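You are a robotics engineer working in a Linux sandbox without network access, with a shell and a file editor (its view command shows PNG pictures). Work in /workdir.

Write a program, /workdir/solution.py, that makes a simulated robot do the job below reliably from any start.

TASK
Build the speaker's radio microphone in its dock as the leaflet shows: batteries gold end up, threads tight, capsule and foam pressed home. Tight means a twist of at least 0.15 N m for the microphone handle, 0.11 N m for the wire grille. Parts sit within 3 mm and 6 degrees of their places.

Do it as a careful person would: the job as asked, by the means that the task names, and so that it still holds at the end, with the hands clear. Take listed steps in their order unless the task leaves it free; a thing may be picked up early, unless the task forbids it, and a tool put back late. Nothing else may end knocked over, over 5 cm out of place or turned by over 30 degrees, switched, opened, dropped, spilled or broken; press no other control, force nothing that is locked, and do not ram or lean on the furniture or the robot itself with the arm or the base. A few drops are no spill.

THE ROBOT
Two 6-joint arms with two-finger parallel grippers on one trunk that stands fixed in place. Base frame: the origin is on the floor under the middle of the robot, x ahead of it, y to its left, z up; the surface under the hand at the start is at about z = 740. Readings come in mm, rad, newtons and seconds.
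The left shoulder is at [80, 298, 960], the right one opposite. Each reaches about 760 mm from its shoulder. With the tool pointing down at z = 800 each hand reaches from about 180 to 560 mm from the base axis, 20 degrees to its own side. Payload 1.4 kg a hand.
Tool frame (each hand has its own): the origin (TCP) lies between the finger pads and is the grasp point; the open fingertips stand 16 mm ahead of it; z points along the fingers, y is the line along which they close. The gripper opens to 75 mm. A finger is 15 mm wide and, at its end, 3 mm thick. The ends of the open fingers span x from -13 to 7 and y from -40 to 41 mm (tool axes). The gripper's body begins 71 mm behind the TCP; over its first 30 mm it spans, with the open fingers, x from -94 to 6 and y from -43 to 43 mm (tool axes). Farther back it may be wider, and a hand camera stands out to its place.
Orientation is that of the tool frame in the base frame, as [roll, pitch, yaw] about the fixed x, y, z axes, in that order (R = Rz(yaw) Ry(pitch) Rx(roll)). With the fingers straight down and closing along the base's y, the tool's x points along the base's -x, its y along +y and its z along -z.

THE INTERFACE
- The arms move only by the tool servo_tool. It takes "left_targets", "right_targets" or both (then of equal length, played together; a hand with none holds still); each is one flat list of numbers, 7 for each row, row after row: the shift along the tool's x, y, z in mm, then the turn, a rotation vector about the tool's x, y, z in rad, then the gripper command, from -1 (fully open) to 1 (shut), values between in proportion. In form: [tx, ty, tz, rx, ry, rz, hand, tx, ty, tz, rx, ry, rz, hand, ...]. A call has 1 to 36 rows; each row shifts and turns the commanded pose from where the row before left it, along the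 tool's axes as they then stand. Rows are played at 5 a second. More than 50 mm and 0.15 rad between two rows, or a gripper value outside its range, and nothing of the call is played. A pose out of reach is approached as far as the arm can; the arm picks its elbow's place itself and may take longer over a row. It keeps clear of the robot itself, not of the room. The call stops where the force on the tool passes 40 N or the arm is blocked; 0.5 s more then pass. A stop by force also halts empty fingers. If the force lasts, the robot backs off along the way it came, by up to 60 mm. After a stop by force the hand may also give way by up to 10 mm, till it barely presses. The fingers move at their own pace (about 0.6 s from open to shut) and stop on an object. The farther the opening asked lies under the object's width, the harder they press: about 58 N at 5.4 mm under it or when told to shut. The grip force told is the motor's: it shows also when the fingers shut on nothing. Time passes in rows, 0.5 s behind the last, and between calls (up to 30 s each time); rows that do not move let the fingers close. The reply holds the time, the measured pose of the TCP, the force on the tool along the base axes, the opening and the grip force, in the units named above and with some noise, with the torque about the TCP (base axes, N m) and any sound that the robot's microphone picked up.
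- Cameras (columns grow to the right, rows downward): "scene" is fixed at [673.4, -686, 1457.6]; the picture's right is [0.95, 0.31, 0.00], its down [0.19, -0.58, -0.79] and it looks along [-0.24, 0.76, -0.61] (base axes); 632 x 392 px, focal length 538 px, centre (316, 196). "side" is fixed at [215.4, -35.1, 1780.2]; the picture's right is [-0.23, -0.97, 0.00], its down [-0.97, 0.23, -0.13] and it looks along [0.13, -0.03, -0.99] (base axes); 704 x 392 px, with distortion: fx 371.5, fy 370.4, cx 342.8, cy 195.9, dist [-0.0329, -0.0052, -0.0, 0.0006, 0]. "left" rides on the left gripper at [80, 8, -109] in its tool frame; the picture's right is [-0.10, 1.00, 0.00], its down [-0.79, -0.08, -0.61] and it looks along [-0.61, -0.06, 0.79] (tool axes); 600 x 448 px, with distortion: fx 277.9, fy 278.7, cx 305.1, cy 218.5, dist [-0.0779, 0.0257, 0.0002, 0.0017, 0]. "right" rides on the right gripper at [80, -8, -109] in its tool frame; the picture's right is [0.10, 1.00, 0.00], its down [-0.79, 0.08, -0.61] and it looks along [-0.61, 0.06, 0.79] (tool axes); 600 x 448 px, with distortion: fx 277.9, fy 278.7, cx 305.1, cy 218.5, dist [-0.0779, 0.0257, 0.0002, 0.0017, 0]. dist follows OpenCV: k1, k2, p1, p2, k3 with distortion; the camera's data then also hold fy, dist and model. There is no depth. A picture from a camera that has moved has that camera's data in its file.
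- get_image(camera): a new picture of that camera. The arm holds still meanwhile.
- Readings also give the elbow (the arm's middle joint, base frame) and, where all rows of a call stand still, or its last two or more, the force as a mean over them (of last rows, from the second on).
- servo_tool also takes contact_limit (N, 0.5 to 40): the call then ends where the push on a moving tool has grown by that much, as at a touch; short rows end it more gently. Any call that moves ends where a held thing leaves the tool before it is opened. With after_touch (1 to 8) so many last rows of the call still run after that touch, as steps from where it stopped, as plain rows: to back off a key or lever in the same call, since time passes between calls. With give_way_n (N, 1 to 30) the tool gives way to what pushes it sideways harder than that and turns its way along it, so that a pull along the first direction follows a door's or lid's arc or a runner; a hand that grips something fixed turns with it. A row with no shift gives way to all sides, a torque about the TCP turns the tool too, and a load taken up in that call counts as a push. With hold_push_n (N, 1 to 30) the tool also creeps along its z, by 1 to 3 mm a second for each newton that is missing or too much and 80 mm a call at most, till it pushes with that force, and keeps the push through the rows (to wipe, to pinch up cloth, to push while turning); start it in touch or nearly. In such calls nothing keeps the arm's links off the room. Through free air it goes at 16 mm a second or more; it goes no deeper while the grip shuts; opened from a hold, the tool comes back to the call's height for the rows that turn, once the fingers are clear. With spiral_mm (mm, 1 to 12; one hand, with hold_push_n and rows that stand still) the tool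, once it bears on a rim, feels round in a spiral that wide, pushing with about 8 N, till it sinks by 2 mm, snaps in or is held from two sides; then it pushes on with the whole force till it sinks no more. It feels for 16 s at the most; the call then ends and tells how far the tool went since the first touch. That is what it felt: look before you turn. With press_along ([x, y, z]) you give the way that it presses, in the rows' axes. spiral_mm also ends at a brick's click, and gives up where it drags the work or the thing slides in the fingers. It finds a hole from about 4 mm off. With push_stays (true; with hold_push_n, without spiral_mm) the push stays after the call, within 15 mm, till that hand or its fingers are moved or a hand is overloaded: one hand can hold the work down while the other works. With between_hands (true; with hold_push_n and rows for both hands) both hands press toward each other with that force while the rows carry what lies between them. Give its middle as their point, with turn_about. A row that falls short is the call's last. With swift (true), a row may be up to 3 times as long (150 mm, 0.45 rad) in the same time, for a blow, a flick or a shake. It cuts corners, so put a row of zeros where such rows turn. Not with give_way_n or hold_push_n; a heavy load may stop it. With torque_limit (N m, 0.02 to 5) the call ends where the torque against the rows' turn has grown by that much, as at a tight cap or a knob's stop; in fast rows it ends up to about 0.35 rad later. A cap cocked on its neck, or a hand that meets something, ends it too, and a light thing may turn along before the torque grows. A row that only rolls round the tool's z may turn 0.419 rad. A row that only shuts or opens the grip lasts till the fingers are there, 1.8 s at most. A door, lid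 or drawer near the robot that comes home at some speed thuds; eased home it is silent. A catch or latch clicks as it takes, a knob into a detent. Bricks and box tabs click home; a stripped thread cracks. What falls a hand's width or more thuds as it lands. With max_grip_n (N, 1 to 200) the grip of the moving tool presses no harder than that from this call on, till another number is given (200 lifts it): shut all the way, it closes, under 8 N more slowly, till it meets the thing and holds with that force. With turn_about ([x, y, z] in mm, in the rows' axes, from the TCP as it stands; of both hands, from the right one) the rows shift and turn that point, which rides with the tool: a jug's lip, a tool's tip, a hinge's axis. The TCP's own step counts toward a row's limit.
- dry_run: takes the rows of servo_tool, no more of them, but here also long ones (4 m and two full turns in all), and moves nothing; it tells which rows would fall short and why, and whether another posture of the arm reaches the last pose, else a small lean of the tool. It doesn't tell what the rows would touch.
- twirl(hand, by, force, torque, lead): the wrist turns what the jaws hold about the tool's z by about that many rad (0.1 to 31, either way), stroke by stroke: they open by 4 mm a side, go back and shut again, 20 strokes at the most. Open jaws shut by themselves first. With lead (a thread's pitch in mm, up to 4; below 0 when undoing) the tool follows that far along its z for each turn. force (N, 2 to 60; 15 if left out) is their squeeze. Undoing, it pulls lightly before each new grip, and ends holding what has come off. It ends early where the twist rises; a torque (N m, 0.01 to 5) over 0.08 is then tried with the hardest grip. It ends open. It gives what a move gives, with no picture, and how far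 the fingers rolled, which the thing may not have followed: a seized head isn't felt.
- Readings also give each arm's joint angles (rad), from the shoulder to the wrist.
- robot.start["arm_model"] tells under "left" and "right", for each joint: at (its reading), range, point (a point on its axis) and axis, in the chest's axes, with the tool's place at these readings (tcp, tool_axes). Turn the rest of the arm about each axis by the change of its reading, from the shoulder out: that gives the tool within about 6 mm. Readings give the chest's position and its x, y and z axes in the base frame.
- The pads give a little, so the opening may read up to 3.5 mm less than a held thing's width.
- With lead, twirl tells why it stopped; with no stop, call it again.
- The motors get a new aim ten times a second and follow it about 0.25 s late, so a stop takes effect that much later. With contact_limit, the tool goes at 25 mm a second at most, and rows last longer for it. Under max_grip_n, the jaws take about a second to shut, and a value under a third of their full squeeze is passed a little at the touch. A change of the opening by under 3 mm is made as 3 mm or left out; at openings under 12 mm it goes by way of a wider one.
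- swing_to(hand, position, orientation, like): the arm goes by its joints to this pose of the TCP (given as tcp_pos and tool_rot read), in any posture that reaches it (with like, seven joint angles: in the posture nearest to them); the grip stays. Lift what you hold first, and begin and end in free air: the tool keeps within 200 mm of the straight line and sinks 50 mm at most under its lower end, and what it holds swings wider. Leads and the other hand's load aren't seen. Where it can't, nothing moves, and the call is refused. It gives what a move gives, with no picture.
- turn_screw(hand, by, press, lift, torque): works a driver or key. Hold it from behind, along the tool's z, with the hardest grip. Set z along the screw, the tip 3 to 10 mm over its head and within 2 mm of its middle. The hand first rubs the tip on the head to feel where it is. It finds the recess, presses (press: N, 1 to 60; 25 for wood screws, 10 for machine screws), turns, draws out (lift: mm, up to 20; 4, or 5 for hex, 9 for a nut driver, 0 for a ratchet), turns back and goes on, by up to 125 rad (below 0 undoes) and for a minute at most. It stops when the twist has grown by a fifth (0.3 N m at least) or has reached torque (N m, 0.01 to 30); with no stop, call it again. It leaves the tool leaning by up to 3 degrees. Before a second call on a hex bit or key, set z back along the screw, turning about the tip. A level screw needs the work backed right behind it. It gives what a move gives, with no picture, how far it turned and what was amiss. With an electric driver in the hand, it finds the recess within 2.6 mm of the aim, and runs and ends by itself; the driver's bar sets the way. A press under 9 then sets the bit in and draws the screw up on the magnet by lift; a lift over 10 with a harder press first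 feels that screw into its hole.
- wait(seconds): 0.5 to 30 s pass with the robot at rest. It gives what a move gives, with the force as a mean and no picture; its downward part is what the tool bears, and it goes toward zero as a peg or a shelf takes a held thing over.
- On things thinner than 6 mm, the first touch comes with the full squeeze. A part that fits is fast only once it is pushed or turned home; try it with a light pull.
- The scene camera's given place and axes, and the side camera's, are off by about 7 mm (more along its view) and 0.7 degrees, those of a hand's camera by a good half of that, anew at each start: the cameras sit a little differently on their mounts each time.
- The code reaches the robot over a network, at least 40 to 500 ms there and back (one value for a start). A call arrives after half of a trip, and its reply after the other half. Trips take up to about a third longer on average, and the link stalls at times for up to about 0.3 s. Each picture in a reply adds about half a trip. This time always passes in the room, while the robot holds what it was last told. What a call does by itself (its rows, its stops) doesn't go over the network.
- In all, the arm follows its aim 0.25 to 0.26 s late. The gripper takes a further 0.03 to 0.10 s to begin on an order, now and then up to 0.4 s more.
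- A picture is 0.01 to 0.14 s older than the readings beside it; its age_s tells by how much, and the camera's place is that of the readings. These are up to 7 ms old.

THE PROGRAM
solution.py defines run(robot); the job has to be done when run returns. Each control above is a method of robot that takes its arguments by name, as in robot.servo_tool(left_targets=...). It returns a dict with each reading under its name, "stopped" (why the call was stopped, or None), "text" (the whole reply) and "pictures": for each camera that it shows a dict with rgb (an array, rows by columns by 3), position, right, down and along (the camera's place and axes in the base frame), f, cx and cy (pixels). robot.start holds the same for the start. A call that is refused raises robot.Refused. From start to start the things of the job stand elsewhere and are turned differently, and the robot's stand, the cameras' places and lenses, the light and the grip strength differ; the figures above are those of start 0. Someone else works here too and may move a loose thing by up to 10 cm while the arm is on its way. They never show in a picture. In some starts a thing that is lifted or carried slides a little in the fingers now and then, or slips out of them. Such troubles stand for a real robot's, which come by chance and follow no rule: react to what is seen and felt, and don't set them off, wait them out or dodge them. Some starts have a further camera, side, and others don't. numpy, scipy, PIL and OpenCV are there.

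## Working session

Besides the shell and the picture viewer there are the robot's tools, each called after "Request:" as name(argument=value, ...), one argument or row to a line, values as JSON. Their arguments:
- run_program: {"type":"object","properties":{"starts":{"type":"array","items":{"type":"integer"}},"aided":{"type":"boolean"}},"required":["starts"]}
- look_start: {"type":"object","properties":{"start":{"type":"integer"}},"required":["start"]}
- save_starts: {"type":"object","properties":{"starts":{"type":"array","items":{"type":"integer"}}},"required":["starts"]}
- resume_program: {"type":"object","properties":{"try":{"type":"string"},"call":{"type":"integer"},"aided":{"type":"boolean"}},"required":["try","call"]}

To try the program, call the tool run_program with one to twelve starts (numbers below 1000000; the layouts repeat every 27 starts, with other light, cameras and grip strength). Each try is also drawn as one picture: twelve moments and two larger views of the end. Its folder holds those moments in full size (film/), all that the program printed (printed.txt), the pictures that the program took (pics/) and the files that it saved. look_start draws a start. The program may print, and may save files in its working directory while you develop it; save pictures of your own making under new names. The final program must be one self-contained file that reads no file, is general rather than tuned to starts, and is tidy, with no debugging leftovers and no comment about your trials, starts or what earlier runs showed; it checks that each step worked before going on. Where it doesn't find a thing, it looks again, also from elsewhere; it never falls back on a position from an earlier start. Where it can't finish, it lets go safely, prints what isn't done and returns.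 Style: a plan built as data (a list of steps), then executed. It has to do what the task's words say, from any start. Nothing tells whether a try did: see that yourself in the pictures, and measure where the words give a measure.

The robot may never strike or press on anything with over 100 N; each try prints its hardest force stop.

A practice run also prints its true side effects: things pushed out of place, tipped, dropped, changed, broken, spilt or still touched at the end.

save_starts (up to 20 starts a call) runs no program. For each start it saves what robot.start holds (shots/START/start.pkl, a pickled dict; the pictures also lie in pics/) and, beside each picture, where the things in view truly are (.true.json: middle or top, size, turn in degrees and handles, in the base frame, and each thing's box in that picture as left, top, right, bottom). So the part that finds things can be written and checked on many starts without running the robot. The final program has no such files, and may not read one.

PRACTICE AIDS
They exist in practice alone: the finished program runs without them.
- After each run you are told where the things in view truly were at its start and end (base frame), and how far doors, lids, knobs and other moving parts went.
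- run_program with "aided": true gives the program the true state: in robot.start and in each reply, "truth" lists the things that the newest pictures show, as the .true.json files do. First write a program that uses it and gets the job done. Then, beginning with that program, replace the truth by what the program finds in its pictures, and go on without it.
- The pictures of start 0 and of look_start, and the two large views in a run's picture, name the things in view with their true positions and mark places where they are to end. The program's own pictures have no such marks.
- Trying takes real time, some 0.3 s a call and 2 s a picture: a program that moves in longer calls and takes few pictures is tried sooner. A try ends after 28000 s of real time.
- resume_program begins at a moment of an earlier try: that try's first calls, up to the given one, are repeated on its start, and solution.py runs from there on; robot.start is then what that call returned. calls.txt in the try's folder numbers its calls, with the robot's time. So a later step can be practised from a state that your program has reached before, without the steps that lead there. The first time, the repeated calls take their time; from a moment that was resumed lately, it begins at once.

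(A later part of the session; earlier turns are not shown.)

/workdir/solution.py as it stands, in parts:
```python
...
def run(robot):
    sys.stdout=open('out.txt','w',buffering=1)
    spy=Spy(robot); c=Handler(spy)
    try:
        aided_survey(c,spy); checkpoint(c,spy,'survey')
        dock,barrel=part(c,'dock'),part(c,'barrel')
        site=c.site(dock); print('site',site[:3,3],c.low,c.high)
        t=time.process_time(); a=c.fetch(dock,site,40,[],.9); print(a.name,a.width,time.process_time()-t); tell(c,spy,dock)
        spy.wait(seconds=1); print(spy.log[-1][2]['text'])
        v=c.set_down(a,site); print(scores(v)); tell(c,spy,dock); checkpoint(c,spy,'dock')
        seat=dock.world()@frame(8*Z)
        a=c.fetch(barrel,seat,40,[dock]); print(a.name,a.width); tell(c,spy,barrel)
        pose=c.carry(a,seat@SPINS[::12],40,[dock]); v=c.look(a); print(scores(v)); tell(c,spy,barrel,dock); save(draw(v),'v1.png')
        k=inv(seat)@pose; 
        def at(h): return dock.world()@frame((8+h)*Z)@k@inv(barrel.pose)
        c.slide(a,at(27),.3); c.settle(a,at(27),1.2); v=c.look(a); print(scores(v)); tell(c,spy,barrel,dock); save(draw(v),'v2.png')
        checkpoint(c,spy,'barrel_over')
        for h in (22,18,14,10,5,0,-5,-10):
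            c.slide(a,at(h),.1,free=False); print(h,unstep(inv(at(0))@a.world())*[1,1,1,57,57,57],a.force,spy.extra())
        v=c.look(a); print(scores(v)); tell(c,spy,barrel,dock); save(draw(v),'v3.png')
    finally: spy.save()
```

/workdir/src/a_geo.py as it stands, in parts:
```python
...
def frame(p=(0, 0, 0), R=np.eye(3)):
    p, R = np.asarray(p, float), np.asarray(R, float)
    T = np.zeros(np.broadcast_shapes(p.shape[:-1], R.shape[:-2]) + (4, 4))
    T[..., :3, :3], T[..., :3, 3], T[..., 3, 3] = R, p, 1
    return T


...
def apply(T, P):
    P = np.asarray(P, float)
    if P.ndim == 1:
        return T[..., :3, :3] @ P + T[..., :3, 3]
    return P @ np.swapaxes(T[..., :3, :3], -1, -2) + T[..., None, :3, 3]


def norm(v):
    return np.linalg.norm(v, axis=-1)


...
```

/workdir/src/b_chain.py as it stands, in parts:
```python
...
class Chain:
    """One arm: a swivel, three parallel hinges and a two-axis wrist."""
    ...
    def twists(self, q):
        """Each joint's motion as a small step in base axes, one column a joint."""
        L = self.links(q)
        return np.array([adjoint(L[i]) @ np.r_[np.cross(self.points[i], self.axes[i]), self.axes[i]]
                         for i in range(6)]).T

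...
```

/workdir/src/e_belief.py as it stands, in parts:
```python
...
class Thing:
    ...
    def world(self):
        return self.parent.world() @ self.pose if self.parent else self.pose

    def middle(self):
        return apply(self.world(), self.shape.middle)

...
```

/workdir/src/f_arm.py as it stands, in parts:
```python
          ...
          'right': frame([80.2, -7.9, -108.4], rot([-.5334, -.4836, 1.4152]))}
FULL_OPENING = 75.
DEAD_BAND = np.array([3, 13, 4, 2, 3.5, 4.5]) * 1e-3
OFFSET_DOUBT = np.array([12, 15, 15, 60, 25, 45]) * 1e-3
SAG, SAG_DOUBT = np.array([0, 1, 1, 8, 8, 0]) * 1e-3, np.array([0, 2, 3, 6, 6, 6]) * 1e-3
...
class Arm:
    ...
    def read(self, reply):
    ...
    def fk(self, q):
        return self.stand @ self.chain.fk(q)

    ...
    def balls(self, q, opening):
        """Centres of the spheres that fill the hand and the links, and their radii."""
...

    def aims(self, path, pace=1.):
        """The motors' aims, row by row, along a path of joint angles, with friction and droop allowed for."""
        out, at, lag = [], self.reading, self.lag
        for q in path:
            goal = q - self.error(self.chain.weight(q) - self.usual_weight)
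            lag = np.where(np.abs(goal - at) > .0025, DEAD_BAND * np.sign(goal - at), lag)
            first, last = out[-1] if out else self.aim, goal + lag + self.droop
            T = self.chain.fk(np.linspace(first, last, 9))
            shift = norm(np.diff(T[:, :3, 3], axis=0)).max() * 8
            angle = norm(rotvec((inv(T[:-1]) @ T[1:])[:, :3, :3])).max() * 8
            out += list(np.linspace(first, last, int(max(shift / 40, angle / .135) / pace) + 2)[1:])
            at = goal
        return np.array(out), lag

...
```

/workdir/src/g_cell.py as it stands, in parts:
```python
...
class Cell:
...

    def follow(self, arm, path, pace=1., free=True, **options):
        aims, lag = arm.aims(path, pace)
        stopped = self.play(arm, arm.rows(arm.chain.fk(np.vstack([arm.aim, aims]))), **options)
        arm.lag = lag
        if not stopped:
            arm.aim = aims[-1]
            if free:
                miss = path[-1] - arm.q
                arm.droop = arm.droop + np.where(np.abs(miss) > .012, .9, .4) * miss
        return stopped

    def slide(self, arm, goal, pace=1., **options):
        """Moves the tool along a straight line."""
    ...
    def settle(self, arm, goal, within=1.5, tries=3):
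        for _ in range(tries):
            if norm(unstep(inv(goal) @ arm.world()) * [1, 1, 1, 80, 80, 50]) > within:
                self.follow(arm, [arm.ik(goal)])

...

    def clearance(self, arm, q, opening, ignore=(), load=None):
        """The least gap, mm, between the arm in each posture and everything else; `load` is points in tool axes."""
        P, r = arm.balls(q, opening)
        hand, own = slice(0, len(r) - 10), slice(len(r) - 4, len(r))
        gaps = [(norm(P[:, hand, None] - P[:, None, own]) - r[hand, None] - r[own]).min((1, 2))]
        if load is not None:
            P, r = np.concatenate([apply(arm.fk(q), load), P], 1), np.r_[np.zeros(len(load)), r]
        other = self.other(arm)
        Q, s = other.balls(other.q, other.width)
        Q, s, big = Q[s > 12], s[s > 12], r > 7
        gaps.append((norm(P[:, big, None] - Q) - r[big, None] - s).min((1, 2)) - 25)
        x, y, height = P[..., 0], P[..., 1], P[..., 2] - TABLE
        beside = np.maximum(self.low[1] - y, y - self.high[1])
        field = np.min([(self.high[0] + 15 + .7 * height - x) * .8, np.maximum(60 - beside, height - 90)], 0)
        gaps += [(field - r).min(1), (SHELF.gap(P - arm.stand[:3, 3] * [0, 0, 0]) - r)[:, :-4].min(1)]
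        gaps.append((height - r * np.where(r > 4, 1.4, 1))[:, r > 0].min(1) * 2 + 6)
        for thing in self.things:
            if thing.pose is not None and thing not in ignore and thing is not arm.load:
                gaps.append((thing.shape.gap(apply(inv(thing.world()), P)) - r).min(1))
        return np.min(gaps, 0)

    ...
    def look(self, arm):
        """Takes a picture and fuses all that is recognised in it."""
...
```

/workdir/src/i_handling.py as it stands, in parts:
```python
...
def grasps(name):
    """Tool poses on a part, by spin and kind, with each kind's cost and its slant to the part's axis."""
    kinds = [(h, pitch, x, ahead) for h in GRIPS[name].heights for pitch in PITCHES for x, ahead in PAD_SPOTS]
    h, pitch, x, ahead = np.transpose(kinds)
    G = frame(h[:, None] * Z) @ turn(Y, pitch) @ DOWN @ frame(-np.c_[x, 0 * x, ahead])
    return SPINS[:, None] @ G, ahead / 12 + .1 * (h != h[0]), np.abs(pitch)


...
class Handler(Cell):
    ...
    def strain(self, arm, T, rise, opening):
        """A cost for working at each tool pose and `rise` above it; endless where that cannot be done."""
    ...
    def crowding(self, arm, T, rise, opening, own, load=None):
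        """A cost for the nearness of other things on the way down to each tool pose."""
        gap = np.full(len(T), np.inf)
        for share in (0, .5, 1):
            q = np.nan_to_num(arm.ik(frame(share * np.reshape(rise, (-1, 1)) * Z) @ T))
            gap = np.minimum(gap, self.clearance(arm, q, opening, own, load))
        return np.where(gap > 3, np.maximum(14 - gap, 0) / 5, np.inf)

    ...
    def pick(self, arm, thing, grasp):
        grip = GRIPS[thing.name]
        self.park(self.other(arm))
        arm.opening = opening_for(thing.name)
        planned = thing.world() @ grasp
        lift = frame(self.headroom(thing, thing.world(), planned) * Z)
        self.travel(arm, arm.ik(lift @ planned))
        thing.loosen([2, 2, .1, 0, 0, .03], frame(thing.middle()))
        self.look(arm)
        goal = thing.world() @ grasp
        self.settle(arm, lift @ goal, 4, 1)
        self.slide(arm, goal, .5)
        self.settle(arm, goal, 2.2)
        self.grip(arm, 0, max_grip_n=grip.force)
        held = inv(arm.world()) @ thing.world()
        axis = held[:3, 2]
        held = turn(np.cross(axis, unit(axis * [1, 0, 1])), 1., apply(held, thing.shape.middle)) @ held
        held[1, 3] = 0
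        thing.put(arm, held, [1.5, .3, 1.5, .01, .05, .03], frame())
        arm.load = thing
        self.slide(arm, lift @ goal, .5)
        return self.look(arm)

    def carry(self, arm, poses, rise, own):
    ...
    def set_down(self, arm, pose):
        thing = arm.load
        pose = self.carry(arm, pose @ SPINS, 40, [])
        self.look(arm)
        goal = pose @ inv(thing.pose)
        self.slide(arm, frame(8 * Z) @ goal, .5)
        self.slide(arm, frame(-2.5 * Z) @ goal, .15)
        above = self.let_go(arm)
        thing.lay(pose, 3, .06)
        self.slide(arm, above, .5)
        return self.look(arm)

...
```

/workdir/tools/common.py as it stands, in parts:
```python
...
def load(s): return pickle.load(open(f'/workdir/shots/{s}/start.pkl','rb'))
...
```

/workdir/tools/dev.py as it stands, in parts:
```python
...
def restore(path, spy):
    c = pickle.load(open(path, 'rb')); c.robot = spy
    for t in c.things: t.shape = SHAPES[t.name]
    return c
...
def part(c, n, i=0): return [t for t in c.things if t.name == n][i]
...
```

```bash
cd /workdir; cat $(ls -d runs/* | tail -1)/out.txt
```

```text
== checkpoint survey at call 28
site [ 426.1 -170.2  740. ] [ 286.1 -220.2] [593.5 288.9]
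left 61.3 0.7536072379999998
    dock est [539.8 182.4 756.1] tilt 0.5 yaw -76 | true [541.0, 180.0, 755.0] tilt 0 yaw -76.0 z [740.0, 770.0]
time: 59.0
left_tcp_pos: [539.8, 174.4, 782.5]
left_tool_rot: [-3.126, 0.572, -2.402]
left_force: [-0.4, -0.6, -4.5]
left_mean force: [-0.07, -0.74, -3.64]
left_ft_torque: [0.26, 0.04, -0.02]
left_gripper_width: 61.3
left_grip_force: 57.7
left_joint angles: [0.349, 0.86, 0.0, 1.426, 0.55, 2.061, 1.005]
left_elbow: [267.0, 224.9, 1131.9]
right_tcp_pos: [221.9, -498.7, 1007.2]
right_tool_rot: [-3.115, 0.045, 2.129]
right_force: [-0.5, 0.6, -1.0]
right_mean force: [-0.53, 0.61, -0.54]
right_ft_torque: [-0.05, 0.03, 0.01]
right_gripper_width: 75.1
right_grip_force: 0.1
right_joint angles: [-0.888, 0.072, 0.0, 1.637, 1.391, 1.602, 0.124]
right_elbow: [84.9, -330.1, 1223.3]
chest position: [0.1, -0.0, 960.0]
chest axes: [[1.0, 0.0, -0.0001], [0.0, 1.0, 0.0], [0.0001, 0.0, 1.0]]
dock 0.80 foam 0.99
    dock est [ 422.4 -165.2  754.9] tilt 0.1 yaw 179 | true [421.0, -164.0, 755.0] tilt 0 yaw -179.0 z [740.0, 770.0]
== checkpoint dock at call 46
```

View /workdir/runs/011_start0/film.png

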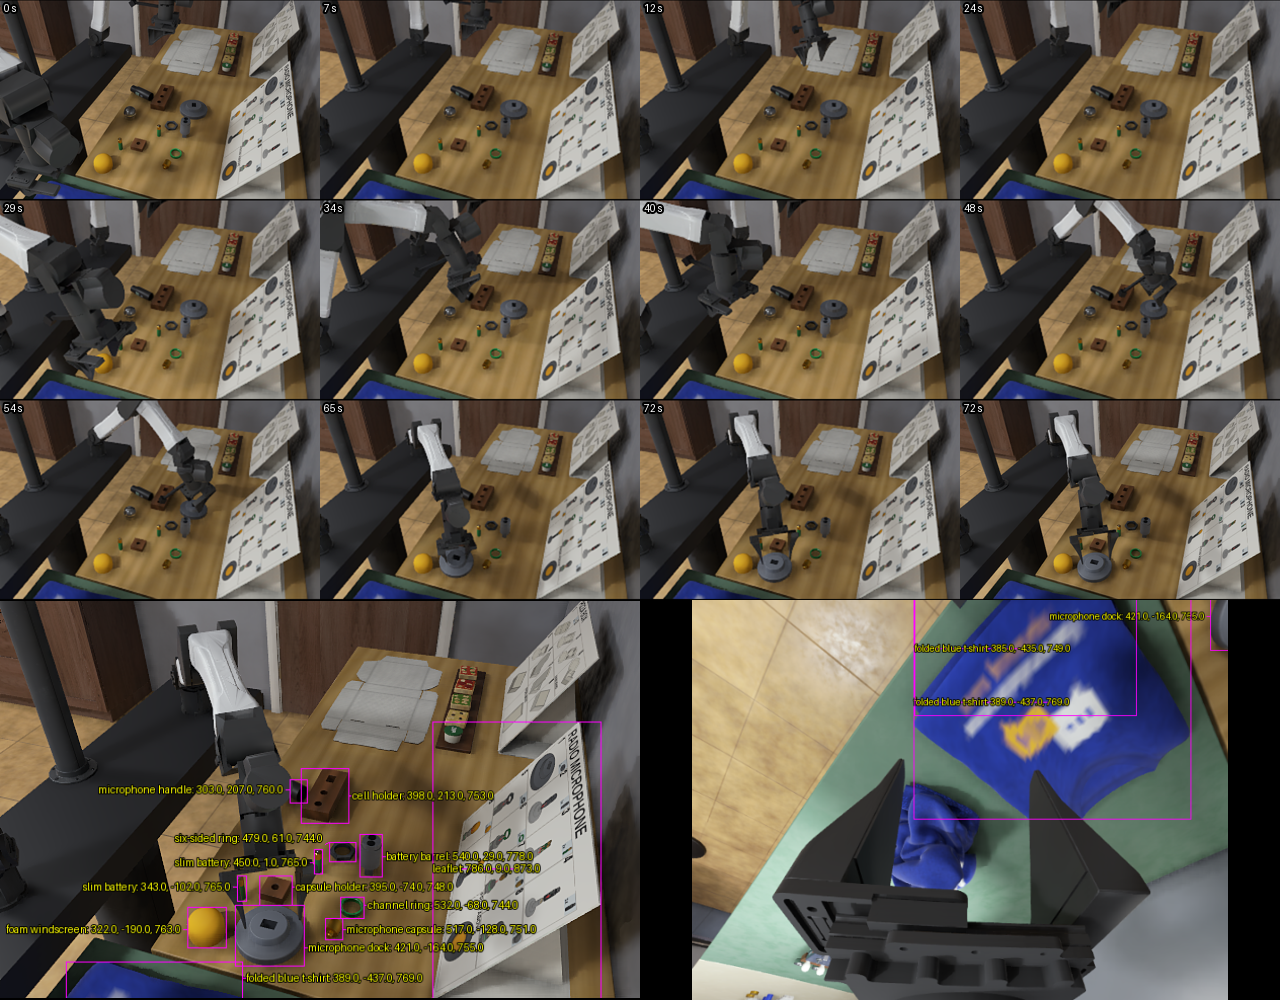

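```bash
cd /workdir; cat > /tmp/a.py <<'E'
exec(open('/workdir/tools/dev.py').read())
c=restore('runs/011_start0/cp_dock.pkl',None)
for t in c.things: print(t.name,t.middle())
dock,barrel=part(c,'dock'),part(c,'barrel'); seat=dock.world()@frame(8*Z)
G,gc,sl=grasps('barrel'); a=c.arms[1]
T=seat@G; s=c.strain(a,T,56,58); print(np.isfinite(s).sum(),s.min())
i=np.unravel_index(s.argmin(),s.shape); print(T[i],c.clearance(a,a.ik(T[i])[None],44,[dock,barrel]), a.fk(a.q)[:3,3])
a=c.arms[0];T=barrel.world()@G; s=c.strain(a,T,56,58); print(np.isfinite(s).sum(),s.min())
i=np.unravel_index(s.argmin(),s.shape); print(T[i],c.clearance(a,a.ik(T[i])[None],44,[dock,barrel]))
E
python3 /tmp/a.py
```

```text
dock [ 422.4 -165.2  754.9]
barrel [541.1  27.2 778.3]
battery [ 344.2 -105.   764.4]
battery [451.   -1.5 764.4]
handle [303.3 204.8 759.4]
six-sided ring [480.5  59.6 744.1]
channel ring [533.9 -69.8 744. ]
capsule [ 518.6 -131.4  751. ]
grille [311.1  58.1 766. ]
foam [ 322.8 -193.6  764.1]
cell holder [398.4 211.3 752.8]
capsule holder [399.  -74.7 747.6]
1392 2.4151549351536516e-06
[[   0.2   -1.     0.   422.3]
 [  -1.    -0.2   -0.  -165.1]
 [   0.    -0.    -1.   800. ]
 [   0.     0.     0.     1. ]] [-85.8] [ 225.1 -492.2 1006.4]
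334 0.05289263367069985
[[  0.8   0.6   0.1 538.2]
 [  0.6  -0.8   0.1  25.1]
 [  0.1   0.   -1.  792.5]
 [  0.    0.    0.    1. ]] [36.6]
```

```bash
cd /workdir; cat > /tmp/a.py <<'E'
exec(open('/workdir/tools/dev.py').read())
np.set_printoptions(precision=2)
L=[e for e in pickle.load(open('runs/007_start16/log.pkl','rb')) if e['tag']=='press']
st=pickle.load(open('shots/16/start.pkl','rb')); C=Chain(st['arm_model']['left'],st['chest position'])
for e in L[2::2]:
    tw=C.twists(e['q']); p=C.fk(e['q'])[:3,3]; Jv=(tw[:3]+np.cross(tw[3:].T,p).T)/1e3
    tau=Jv.T@e['r']['left_force']+tw[3:].T@e['r']['left_ft_torque']
    print(-tau,(e['aim']-e['q'])*1e3,e['r']['left_force'],e['r']['left_ft_torque'])
E
python3 /tmp/a.py
```

```text
[-0.09 -0.06 -0.06 -0.03  0.02 -0.  ] [ 2.4  14.88  6.61 -6.26  1.18  4.04] [-0.2, -0.1, -0.1] [0.01, 0.0, 0.0]
[ 0.16  0.15 -0.05 -0.14 -0.06  0.03] [ 2.99 12.61  5.71 -3.1   1.19  4.63] [-0.1, 0.6, 0.6] [0.01, 0.0, 0.0]
[ 0.13  0.19  0.47  0.34 -0.06 -0.03] [ 1.82 11.07  8.85 -7.51  0.9   3.45] [1.3, -0.8, -0.2] [0.03, 0.01, 0.0]
[ 0.15  1.63  0.76 -0.11  0.02  0.02] [  2.79  16.8   10.98 -13.32   1.82   4.42] [0.1, 0.4, 4.0] [-0.01, -0.06, 0.0]
[ 0.27  2.18  0.81 -0.37  0.02  0.06] [  2.62  32.4   14.34 -32.29   1.82   4.25] [-0.2, 1.1, 5.8] [0.01, -0.02, -0.01]
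[ 0.25  2.97  0.9  -0.71  0.06  0.02] [  3.1   48.97  15.82 -50.34   1.83   4.73] [-1.1, 1.7, 8.3] [0.05, -0.05, 0.05]
[ 0.34  4.6   1.63 -0.86  0.13  0.08] [  1.86  65.88  16.17 -67.6    1.81   3.5 ] [-1.1, 2.1, 12.4] [0.03, -0.08, 0.01]
[ 0.59  6.19  2.29 -1.05  0.15  0.1 ] [  1.37  77.12  27.12 -95.55   2.67   2.97] [-1.0, 2.8, 16.4] [0.0, -0.11, 0.02]
[ 0.27  4.44  1.64 -0.77  0.14  0.1 ] [  3.33  61.25  25.2  -76.5    4.23   4.93] [-0.9, 1.8, 11.8] [0.02, -0.08, -0.02]
[ 0.35  3.47  1.41 -0.48  0.09  0.01] [  3.64  44.28  24.51 -58.84   4.24   5.24] [-0.2, 1.2, 9.0] [0.01, -0.04, 0.04]
[ 0.23  2.44  0.99 -0.33  0.07  0.06] [  2.97  27.15  24.58 -41.77   4.23   4.56] [-0.1, 0.9, 6.3] [-0.01, -0.02, -0.02]
[ 0.02  2.1   1.4   0.24  0.1  -0.06] [  2.7   12.47  19.78 -21.39   2.18   4.31] [1.1, -1.0, 4.4] [0.01, -0.04, 0.01]
[ 0.74  0.85  1.22  0.71 -0.25 -0.03] [ 2.49 -1.82 14.83 -3.7   3.45  4.09] [3.4, -0.8, 0.6] [0.02, 0.01, -0.01]
[-0.12  0.26  0.46  0.31  0.08 -0.06] [  2.62 -16.69   8.63   3.82   2.72   4.22] [0.7, -1.1, 0.0] [-0.02, 0.0, 0.01]
[-0.08 -0.1  -0.08 -0.02  0.03  0.02] [  2.26 -17.01   3.72   0.47   3.32   3.91] [-0.2, 0.0, -0.2] [-0.02, 0.0, -0.02]
```

```bash
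cd /workdir
python3 - <<'E'
s=open('src/f_arm.py').read()
s=s.replace("""OFFSET_DOUBT =""","""STIFFNESS = np.array([80, 80, 80, 10, 10, 10])
OFFSET_DOUBT =""",1)
s=s.replace("""    def aims(self, path, pace=1.):
""","""    def strain(self, q, push):
        \"\"\"How far the aims must lie off the joints to bear the load, or to press down with `push` N.\"\"\"
        tool = self.chain.fk(q)
        point = apply(tool @ self.load.pose, self.load.shape.middle) if self.load else tool[:3, 3]
        force = (WEIGHTS.get(self.load.name, 0) - push if self.load else -push) * Z
        return self.chain.twists(q).T @ np.r_[force, np.cross(point, force)] / 1000 / STIFFNESS

    def aims(self, path, pace=1., push=0.):
""")
s=s.replace("goal + lag + self.droop\n","goal + lag + self.droop + self.strain(goal, push)\n")
s=s.replace("FULL_OPENING = 75.\n","FULL_OPENING = 75.\nWEIGHTS = {'dock': 3.2}\n")
open('src/f_arm.py','w').write(s)
s=open('src/g_cell.py').read()
s=s.replace("def follow(self, arm, path, pace=1., free=True, **options):\n        aims, lag = arm.aims(path, pace)","def follow(self, arm, path, pace=1., free=True, push=0., **options):\n        aims, lag = arm.aims(path, pace, push)")
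s=s.replace("def clearance(self, arm, q, opening, ignore=(), load=None):","def clearance(self, arm, q, opening, ignore=(), load=None, alone=False):")
s=s.replace("""        other = self.other(arm)
        Q, s = other.balls(other.q, other.width)
        Q, s, big = Q[s > 12], s[s > 12], r > 7
        gaps.append((norm(P[:, big, None] - Q) - r[big, None] - s).min((1, 2)) - 25)
""","""        if not alone:
            other = self.other(arm)
            Q, s = other.balls(other.q, other.width)
            Q, s, big = Q[s > 9], s[s > 9], r > 9
            gaps.append((norm(P[:, big, None] - Q) - r[big, None] - s).min((1, 2)) - 25)
""")
s=s.replace("SHELF.gap(P - arm.stand[:3, 3] * [0, 0, 0])","SHELF.gap(P)")
open('src/g_cell.py','w').write(s)
s=open('src/i_handling.py').read()
s=s.replace("self.clearance(arm, q, opening, own, load))","self.clearance(arm, q, opening, own, load, alone=True))")
s=s.replace("""        self.slide(arm, lift @ goal, .5)
        return self.look(arm)""","""        self.slide(arm, lift @ goal, .5)
        self.settle(arm, lift @ goal, 5, 2)
        return self.look(arm)""")
s=s.replace("""        self.slide(arm, frame(-2.5 * Z) @ goal, .15)
""","""        self.slide(arm, frame(-2.5 * Z) @ goal, .15, free=False)
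        self.follow(arm, [arm.q], free=False, push=WEIGHTS.get(thing.name, 0))
""")
open('src/i_handling.py','w').write(s)
E
sed -i "s/    spy.wait(seconds=1); print(spy.log\[-1\]\[2\]\['text'\])/    print(c.call('wait',seconds=1)[a.name+'_mean force'])/" solution.py; grep -n wait solution.py
```

```text
10:        print(c.call('wait',seconds=1)[a.name+'_mean force'])
```

Request:
run_program(
  starts=[16],
  aided=true,
)

```text
start 16: the program ran to its end; ended at 106 s after 72 calls; force stops 1, the hardest at 40 N; side effects: rm barrel is still touched; picture: runs/012_start16/film.png
truly, at the start (base frame, mm): microphone dock middle [402.0, -94.0, 755.0], turned -11.0 degrees; battery barrel middle [198.0, -29.0, 778.0], turned -150.0 degrees; slim battery middle [522.0, -6.0, 765.0], turned -92.0 degrees; slim battery middle [232.0, 73.0, 765.0], turned 179.0 degrees; six-sided ring middle [446.0, 54.0, 744.0], turned 48.0 degrees; channel ring middle [412.0, -331.0, 744.0], turned 156.0 degrees; microphone handle middle [440.0, 183.0, 760.0], turned -128.0 degrees; microphone capsule middle [501.0, -88.0, 751.0], turned -113.0 degrees; wire grille middle [266.0, -120.0, 766.0], turned -41.0 degrees; foam windscreen middle [495.0, -253.0, 763.0], turned 103.0 degrees; cell holder middle [298.0, 63.0, 753.0], turned -90.0 degrees; capsule holder middle [298.0, -222.0, 748.0], turned -90.0 degrees; pizza box inner wall middle [326.0, 318.0, 741.0], turned to 0.0 degrees (shut 90.0, open 0.0); pizza box wall top middle [326.0, 346.0, 741.0], turned to -0.0 degrees (shut 90.0, open 0.0); pizza box front wall middle [326.0, 374.0, 741.0], turned to -0.0 degrees (shut 90.0, open 0.0); pizza box left front ear middle [215.0, 374.0, 741.0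], turned to -0.0 degrees (shut 90.0, open 0.0)
truly, at the end (base frame, mm): microphone dock middle [382.0, -104.0, 755.0], turned 46.0 degrees; battery barrel middle [382.0, -104.0, 788.0], turned 46.0 degrees; slim battery middle [522.0, -6.0, 765.0], turned -92.0 degrees; slim battery middle [232.0, 73.0, 765.0], turned 179.0 degrees; six-sided ring middle [446.0, 54.0, 744.0], turned 48.0 degrees; channel ring middle [412.0, -331.0, 744.0], turned 156.0 degrees; microphone handle middle [440.0, 183.0, 760.0], turned -128.0 degrees; microphone capsule middle [501.0, -88.0, 751.0], turned -113.0 degrees; wire grille middle [266.0, -120.0, 766.0], turned -41.0 degrees; foam windscreen middle [495.0, -253.0, 763.0], turned 103.0 degrees; capsule holder middle [298.0, -222.0, 748.0], turned -90.0 degrees; cell holder middle [298.0, 63.0, 753.0], turned -90.0 degrees; folded blue t-shirt middle [289.0, -587.0, 769.0], turned -89.0 degrees; leaflet middle [672.0, -155.0, 873.0], turned -89.0 degrees; folded blue t-shirt middle [285.0, -585.0, 749.0], turned -91.0 degrees; pizza box inner wall middle [326.0, 318.0, 741.0], turned to 0.0 degrees (shut 90.0, open 0.0)
truly, parts that move: pizza box inner wall turns from 90 (shut) to 0 (open) degrees: 0 at the start, 0 to 0 on the way, 0 at the end; pizza box wall top turns from 90 (shut) to 0 (open) degrees: -0 at the start, -0 to -0 on the way, -0 at the end; pizza box front wall turns from 90 (shut) to 0 (open) degrees: -0 at the start, -0 to -0 on the way, -0 at the end; pizza box left front ear turns from 90 (shut) to 0 (open) degrees: -0 at the start, -0 to -0 on the way, -0 at the end; pizza box left side turns from 90 (shut) to 0 (open) degrees: 0 at the start, 0 to 0 on the way, 0 at the end; pizza box left back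 ear turns from 90 (shut) to 0 (open) degrees: 0 at the start, 0 to 0 on the way, 0 at the end; pizza box right front ear turns from 90 (shut) to 0 (open) degrees: -0 at the start, -0 to -0 on the way, -0 at the end
```

```bash
cd /workdir; cat $(ls -d runs/* | tail -1)/out.txt
```

```text
== checkpoint survey at call 28
site [ 379.6 -104.9  740. ] [ 179.6 -349.9] [528.6 184.9]
   [31] stopped: stopped in row 3 (right hand): the force on the tool passed its limit at 40 N (the readings are from after the stop); the commanded pose is now the measured one
right 61.4 0.5898526739999999
    dock est [403.3 -95.2 782.1] tilt 0.6 yaw -12 | true [404.0, -97.0, 782.0] tilt 1 yaw -12.0 z [766.0, 798.0]
[0.95, 0.18, -9.45]
dock 0.60 cell ho 0.66 foam 0.82 handle 0.75 battery 0.94 capsule 0.70
    dock est [ 380.6 -103.4  755.1] tilt 0.4 yaw 46 | true [382.0, -104.0, 755.0] tilt 0 yaw 46.0 z [740.0, 770.0]
== checkpoint dock at call 48
left 35.0
    barrel est [196.8 -28.7 831.2] tilt 0.1 yaw -150 | true [197.0, -29.0, 831.0] tilt 0 yaw -150.0 z [792.0, 869.0]
barrel 0.78 cell ho 0.55 dock 0.71 foam 0.84 grille 0.00 capsule 0.84 six-sid 0.82 battery 0.59 channel 0.77
    barrel est [ 378.6 -104.4  840.2] tilt 0.4 yaw 45 | true [379.0, -104.0, 840.0] tilt 1 yaw 45.0 z [802.0, 879.0]
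    dock est [ 381.2 -103.6  754.7] tilt 0.3 yaw 46 | true [382.0, -104.0, 755.0] tilt 0 yaw 46.0 z [740.0, 770.0]
dock 0.67 cell ho 0.51 barrel 0.73 foam 0.76 grille 0.11 capsule 0.81 six-sid 0.79 battery 0.67 channel 0.78
    barrel est [ 381.6 -105.1  815.9] tilt 0.4 yaw 46 | true [382.0, -105.0, 816.0] tilt 0 yaw 46.0 z [778.0, 855.0]
    dock est [ 381.3 -103.6  754.7] tilt 0.3 yaw 46 | true [382.0, -104.0, 755.0] tilt 0 yaw 46.0 z [740.0, 770.0]
== checkpoint barrel_over at call 63
22 [ -0.2   0.4 -20.8  -0.2   0.2  -0.1] [ 1.2 -0.8 -0.3] stops so far: 1, the hardest at 40 N
18 [ -0.3   0.  -17.   -0.2   0.2  -0.1] [-0.5  0.3  0. ] stops so far: 1, the hardest at 40 N
14 [ -0.1   0.8 -16.2   0.1   0.2  -0.1] [-1.2  0.3 -1. ] stops so far: 1, the hardest at 40 N
10 [ -0.2   1.2 -10.8  -0.    0.1   0.4] [ 0.6 -0.9  0.5] stops so far: 1, the hardest at 40 N
5 [ 0.1  0.8 -7.2 -0.   0.2  0. ] [-0.6  0.7  0.5] stops so far: 1, the hardest at 40 N
0 [ 0.4  0.7 -2.1 -0.1  0.2  0. ] [-0.1 -0.4 -0.3] stops so far: 1, the hardest at 40 N
-5 [ 0.2  0.8 -1.3 -0.1  0.3  0. ] [ 1.1 -1.8  3.2] stops so far: 1, the hardest at 40 N
-10 [ 0.   0.7 -0.8 -0.1  0.3  0. ] [-0.6  0.5  3.8] stops so far: 1, the hardest at 40 N
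dock 0.67 cell ho 0.45 barrel 0.70 foam 0.64 grille 0.18 capsule 0.79 six-sid 0.79 battery 0.79 channel 0.94
    barrel est [ 381.1 -104.3  787.1] tilt 0.5 yaw 46 | true [382.0, -104.0, 788.0] tilt 0 yaw 46.0 z [749.0, 826.0]
    dock est [ 381.3 -103.7  754.8] tilt 0.2 yaw 46 | true [382.0, -104.0, 755.0] tilt 0 yaw 46.0 z [740.0, 770.0]
```

```bash
cd /workdir && ls -la . src tools runs && wc -l src/*.py tools/*.py
```

```text
.:
total 44
drwxr-xr-x  9 agent agent 4096 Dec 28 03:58 .
drwxr-xr-x 22 root  root  4096 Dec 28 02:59 ..
drwxr-xr-x  2 agent agent 4096 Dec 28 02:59 pics
drwxr-xr-x 14 agent agent 4096 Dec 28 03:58 runs
drwxr-xr-x 42 agent agent 4096 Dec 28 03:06 shots
-rw-r--r--  1 agent agent 1398 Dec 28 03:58 solution.py
drwxr-xr-x  2 agent agent 4096 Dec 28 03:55 src
drwxr-xr-x  3 agent agent 4096 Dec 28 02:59 start0
drwxr-xr-x  3 agent agent 4096 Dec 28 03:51 tools
drwxr-xr-x  2 agent agent 4096 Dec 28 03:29 view

runs:
total 56
drwxr-xr-x 14 agent agent 4096 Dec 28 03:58 .
drwxr-xr-x  9 agent agent 4096 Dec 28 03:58 ..
drwxr-xr-x  4 agent agent 4096 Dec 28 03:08 003_start0
drwxr-xr-x  4 agent agent 4096 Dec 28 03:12 004_start0
drwxr-xr-x  4 agent agent 4096 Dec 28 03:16 005_start0
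drwxr-xr-x  4 agent agent 4096 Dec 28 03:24 006_start12
drwxr-xr-x  4 agent agent 4096 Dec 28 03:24 006_start22
drwxr-xr-x  4 agent agent 4096 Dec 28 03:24 006_start5
drwxr-xr-x  4 agent agent 4096 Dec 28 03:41 007_start16
drwxr-xr-x  4 agent agent 4096 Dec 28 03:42 008_start16
drwxr-xr-x  4 agent agent 4096 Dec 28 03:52 009_start16
drwxr-xr-x  4 agent agent 4096 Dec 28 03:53 010_start16
drwxr-xr-x  4 agent agent 4096 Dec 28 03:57 011_start0
drwxr-xr-x  4 agent agent 4096 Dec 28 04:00 012_start16

src:
total 68
drwxr-xr-x 2 agent agent  4096 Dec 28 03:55 .
drwxr-xr-x 9 agent agent  4096 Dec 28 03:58 ..
-rw-r--r-- 1 agent agent  1532 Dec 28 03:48 a_geo.py
-rw-r--r-- 1 agent agent  3766 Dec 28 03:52 b_chain.py
-rw-r--r-- 1 agent agent  6532 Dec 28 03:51 c_shapes.py
-rw-r--r-- 1 agent agent  3780 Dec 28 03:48 d_picture.py
-rw-r--r-- 1 agent agent  9655 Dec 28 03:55 e_belief.py
-rw-r--r-- 1 agent agent  7387 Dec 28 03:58 f_arm.py
-rw-r--r-- 1 agent agent  8094 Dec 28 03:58 g_cell.py
-rw-r--r-- 1 agent agent 11495 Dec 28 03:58 i_handling.py

tools:
total 104
drwxr-xr-x 3 agent agent  4096 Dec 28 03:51 .
drwxr-xr-x 9 agent agent  4096 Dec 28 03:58 ..
drwxr-xr-x 2 agent agent  4096 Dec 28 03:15 __pycache__
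-rw-r--r-- 1 agent agent  4198 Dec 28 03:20 ba0.py
-rw-r--r-- 1 agent agent  4121 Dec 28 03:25 bafing.py
-rw-r--r-- 1 agent agent  1562 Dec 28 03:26 cal1.py
-rw-r--r-- 1 agent agent  1884 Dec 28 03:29 cal2.py
-rw-r--r-- 1 agent agent   812 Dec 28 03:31 cal3.py
-rw-r--r-- 1 agent agent  2167 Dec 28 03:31 cal4.py
-rw-r--r-- 1 agent agent  1009 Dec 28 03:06 common.py
-rw-r--r-- 1 agent agent  1231 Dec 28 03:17 crops.py
-rw-r--r-- 1 agent agent  5334 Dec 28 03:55 dev.py
-rw-r--r-- 1 agent agent  2065 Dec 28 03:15 exp.py
-rw-r--r-- 1 agent agent  1180 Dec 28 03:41 exparm.py
-rw-r--r-- 1 agent agent  4515 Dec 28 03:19 fit0.py
-rw-r--r-- 1 agent agent  1091 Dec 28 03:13 fric.py
-rw-r--r-- 1 agent agent 10001 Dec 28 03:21 geo.py
-rw-r--r-- 1 agent agent  1887 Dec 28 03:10 kin.py
-rw-r--r-- 1 agent agent  1302 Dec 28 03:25 mounts.py
-rw-r--r-- 1 agent agent  1099 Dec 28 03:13 reach.py
   68 src/a_geo.py
   75 src/b_chain.py
  136 src/c_shapes.py
   71 src/d_picture.py
  197 src/e_belief.py
  134 src/f_arm.py
  161 src/g_cell.py
  224 src/i_handling.py
   65 tools/ba0.py
   63 tools/bafing.py
   26 tools/cal1.py
   31 tools/cal2.py
   14 tools/cal3.py
   35 tools/cal4.py
   20 tools/common.py
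   22 tools/crops.py
   95 tools/dev.py
   42 tools/exp.py
   20 tools/exparm.py
   81 tools/fit0.py
   24 tools/fric.py
  181 tools/geo.py
   43 tools/kin.py
   16 tools/mounts.py
   27 tools/reach.py
 1871 total
```

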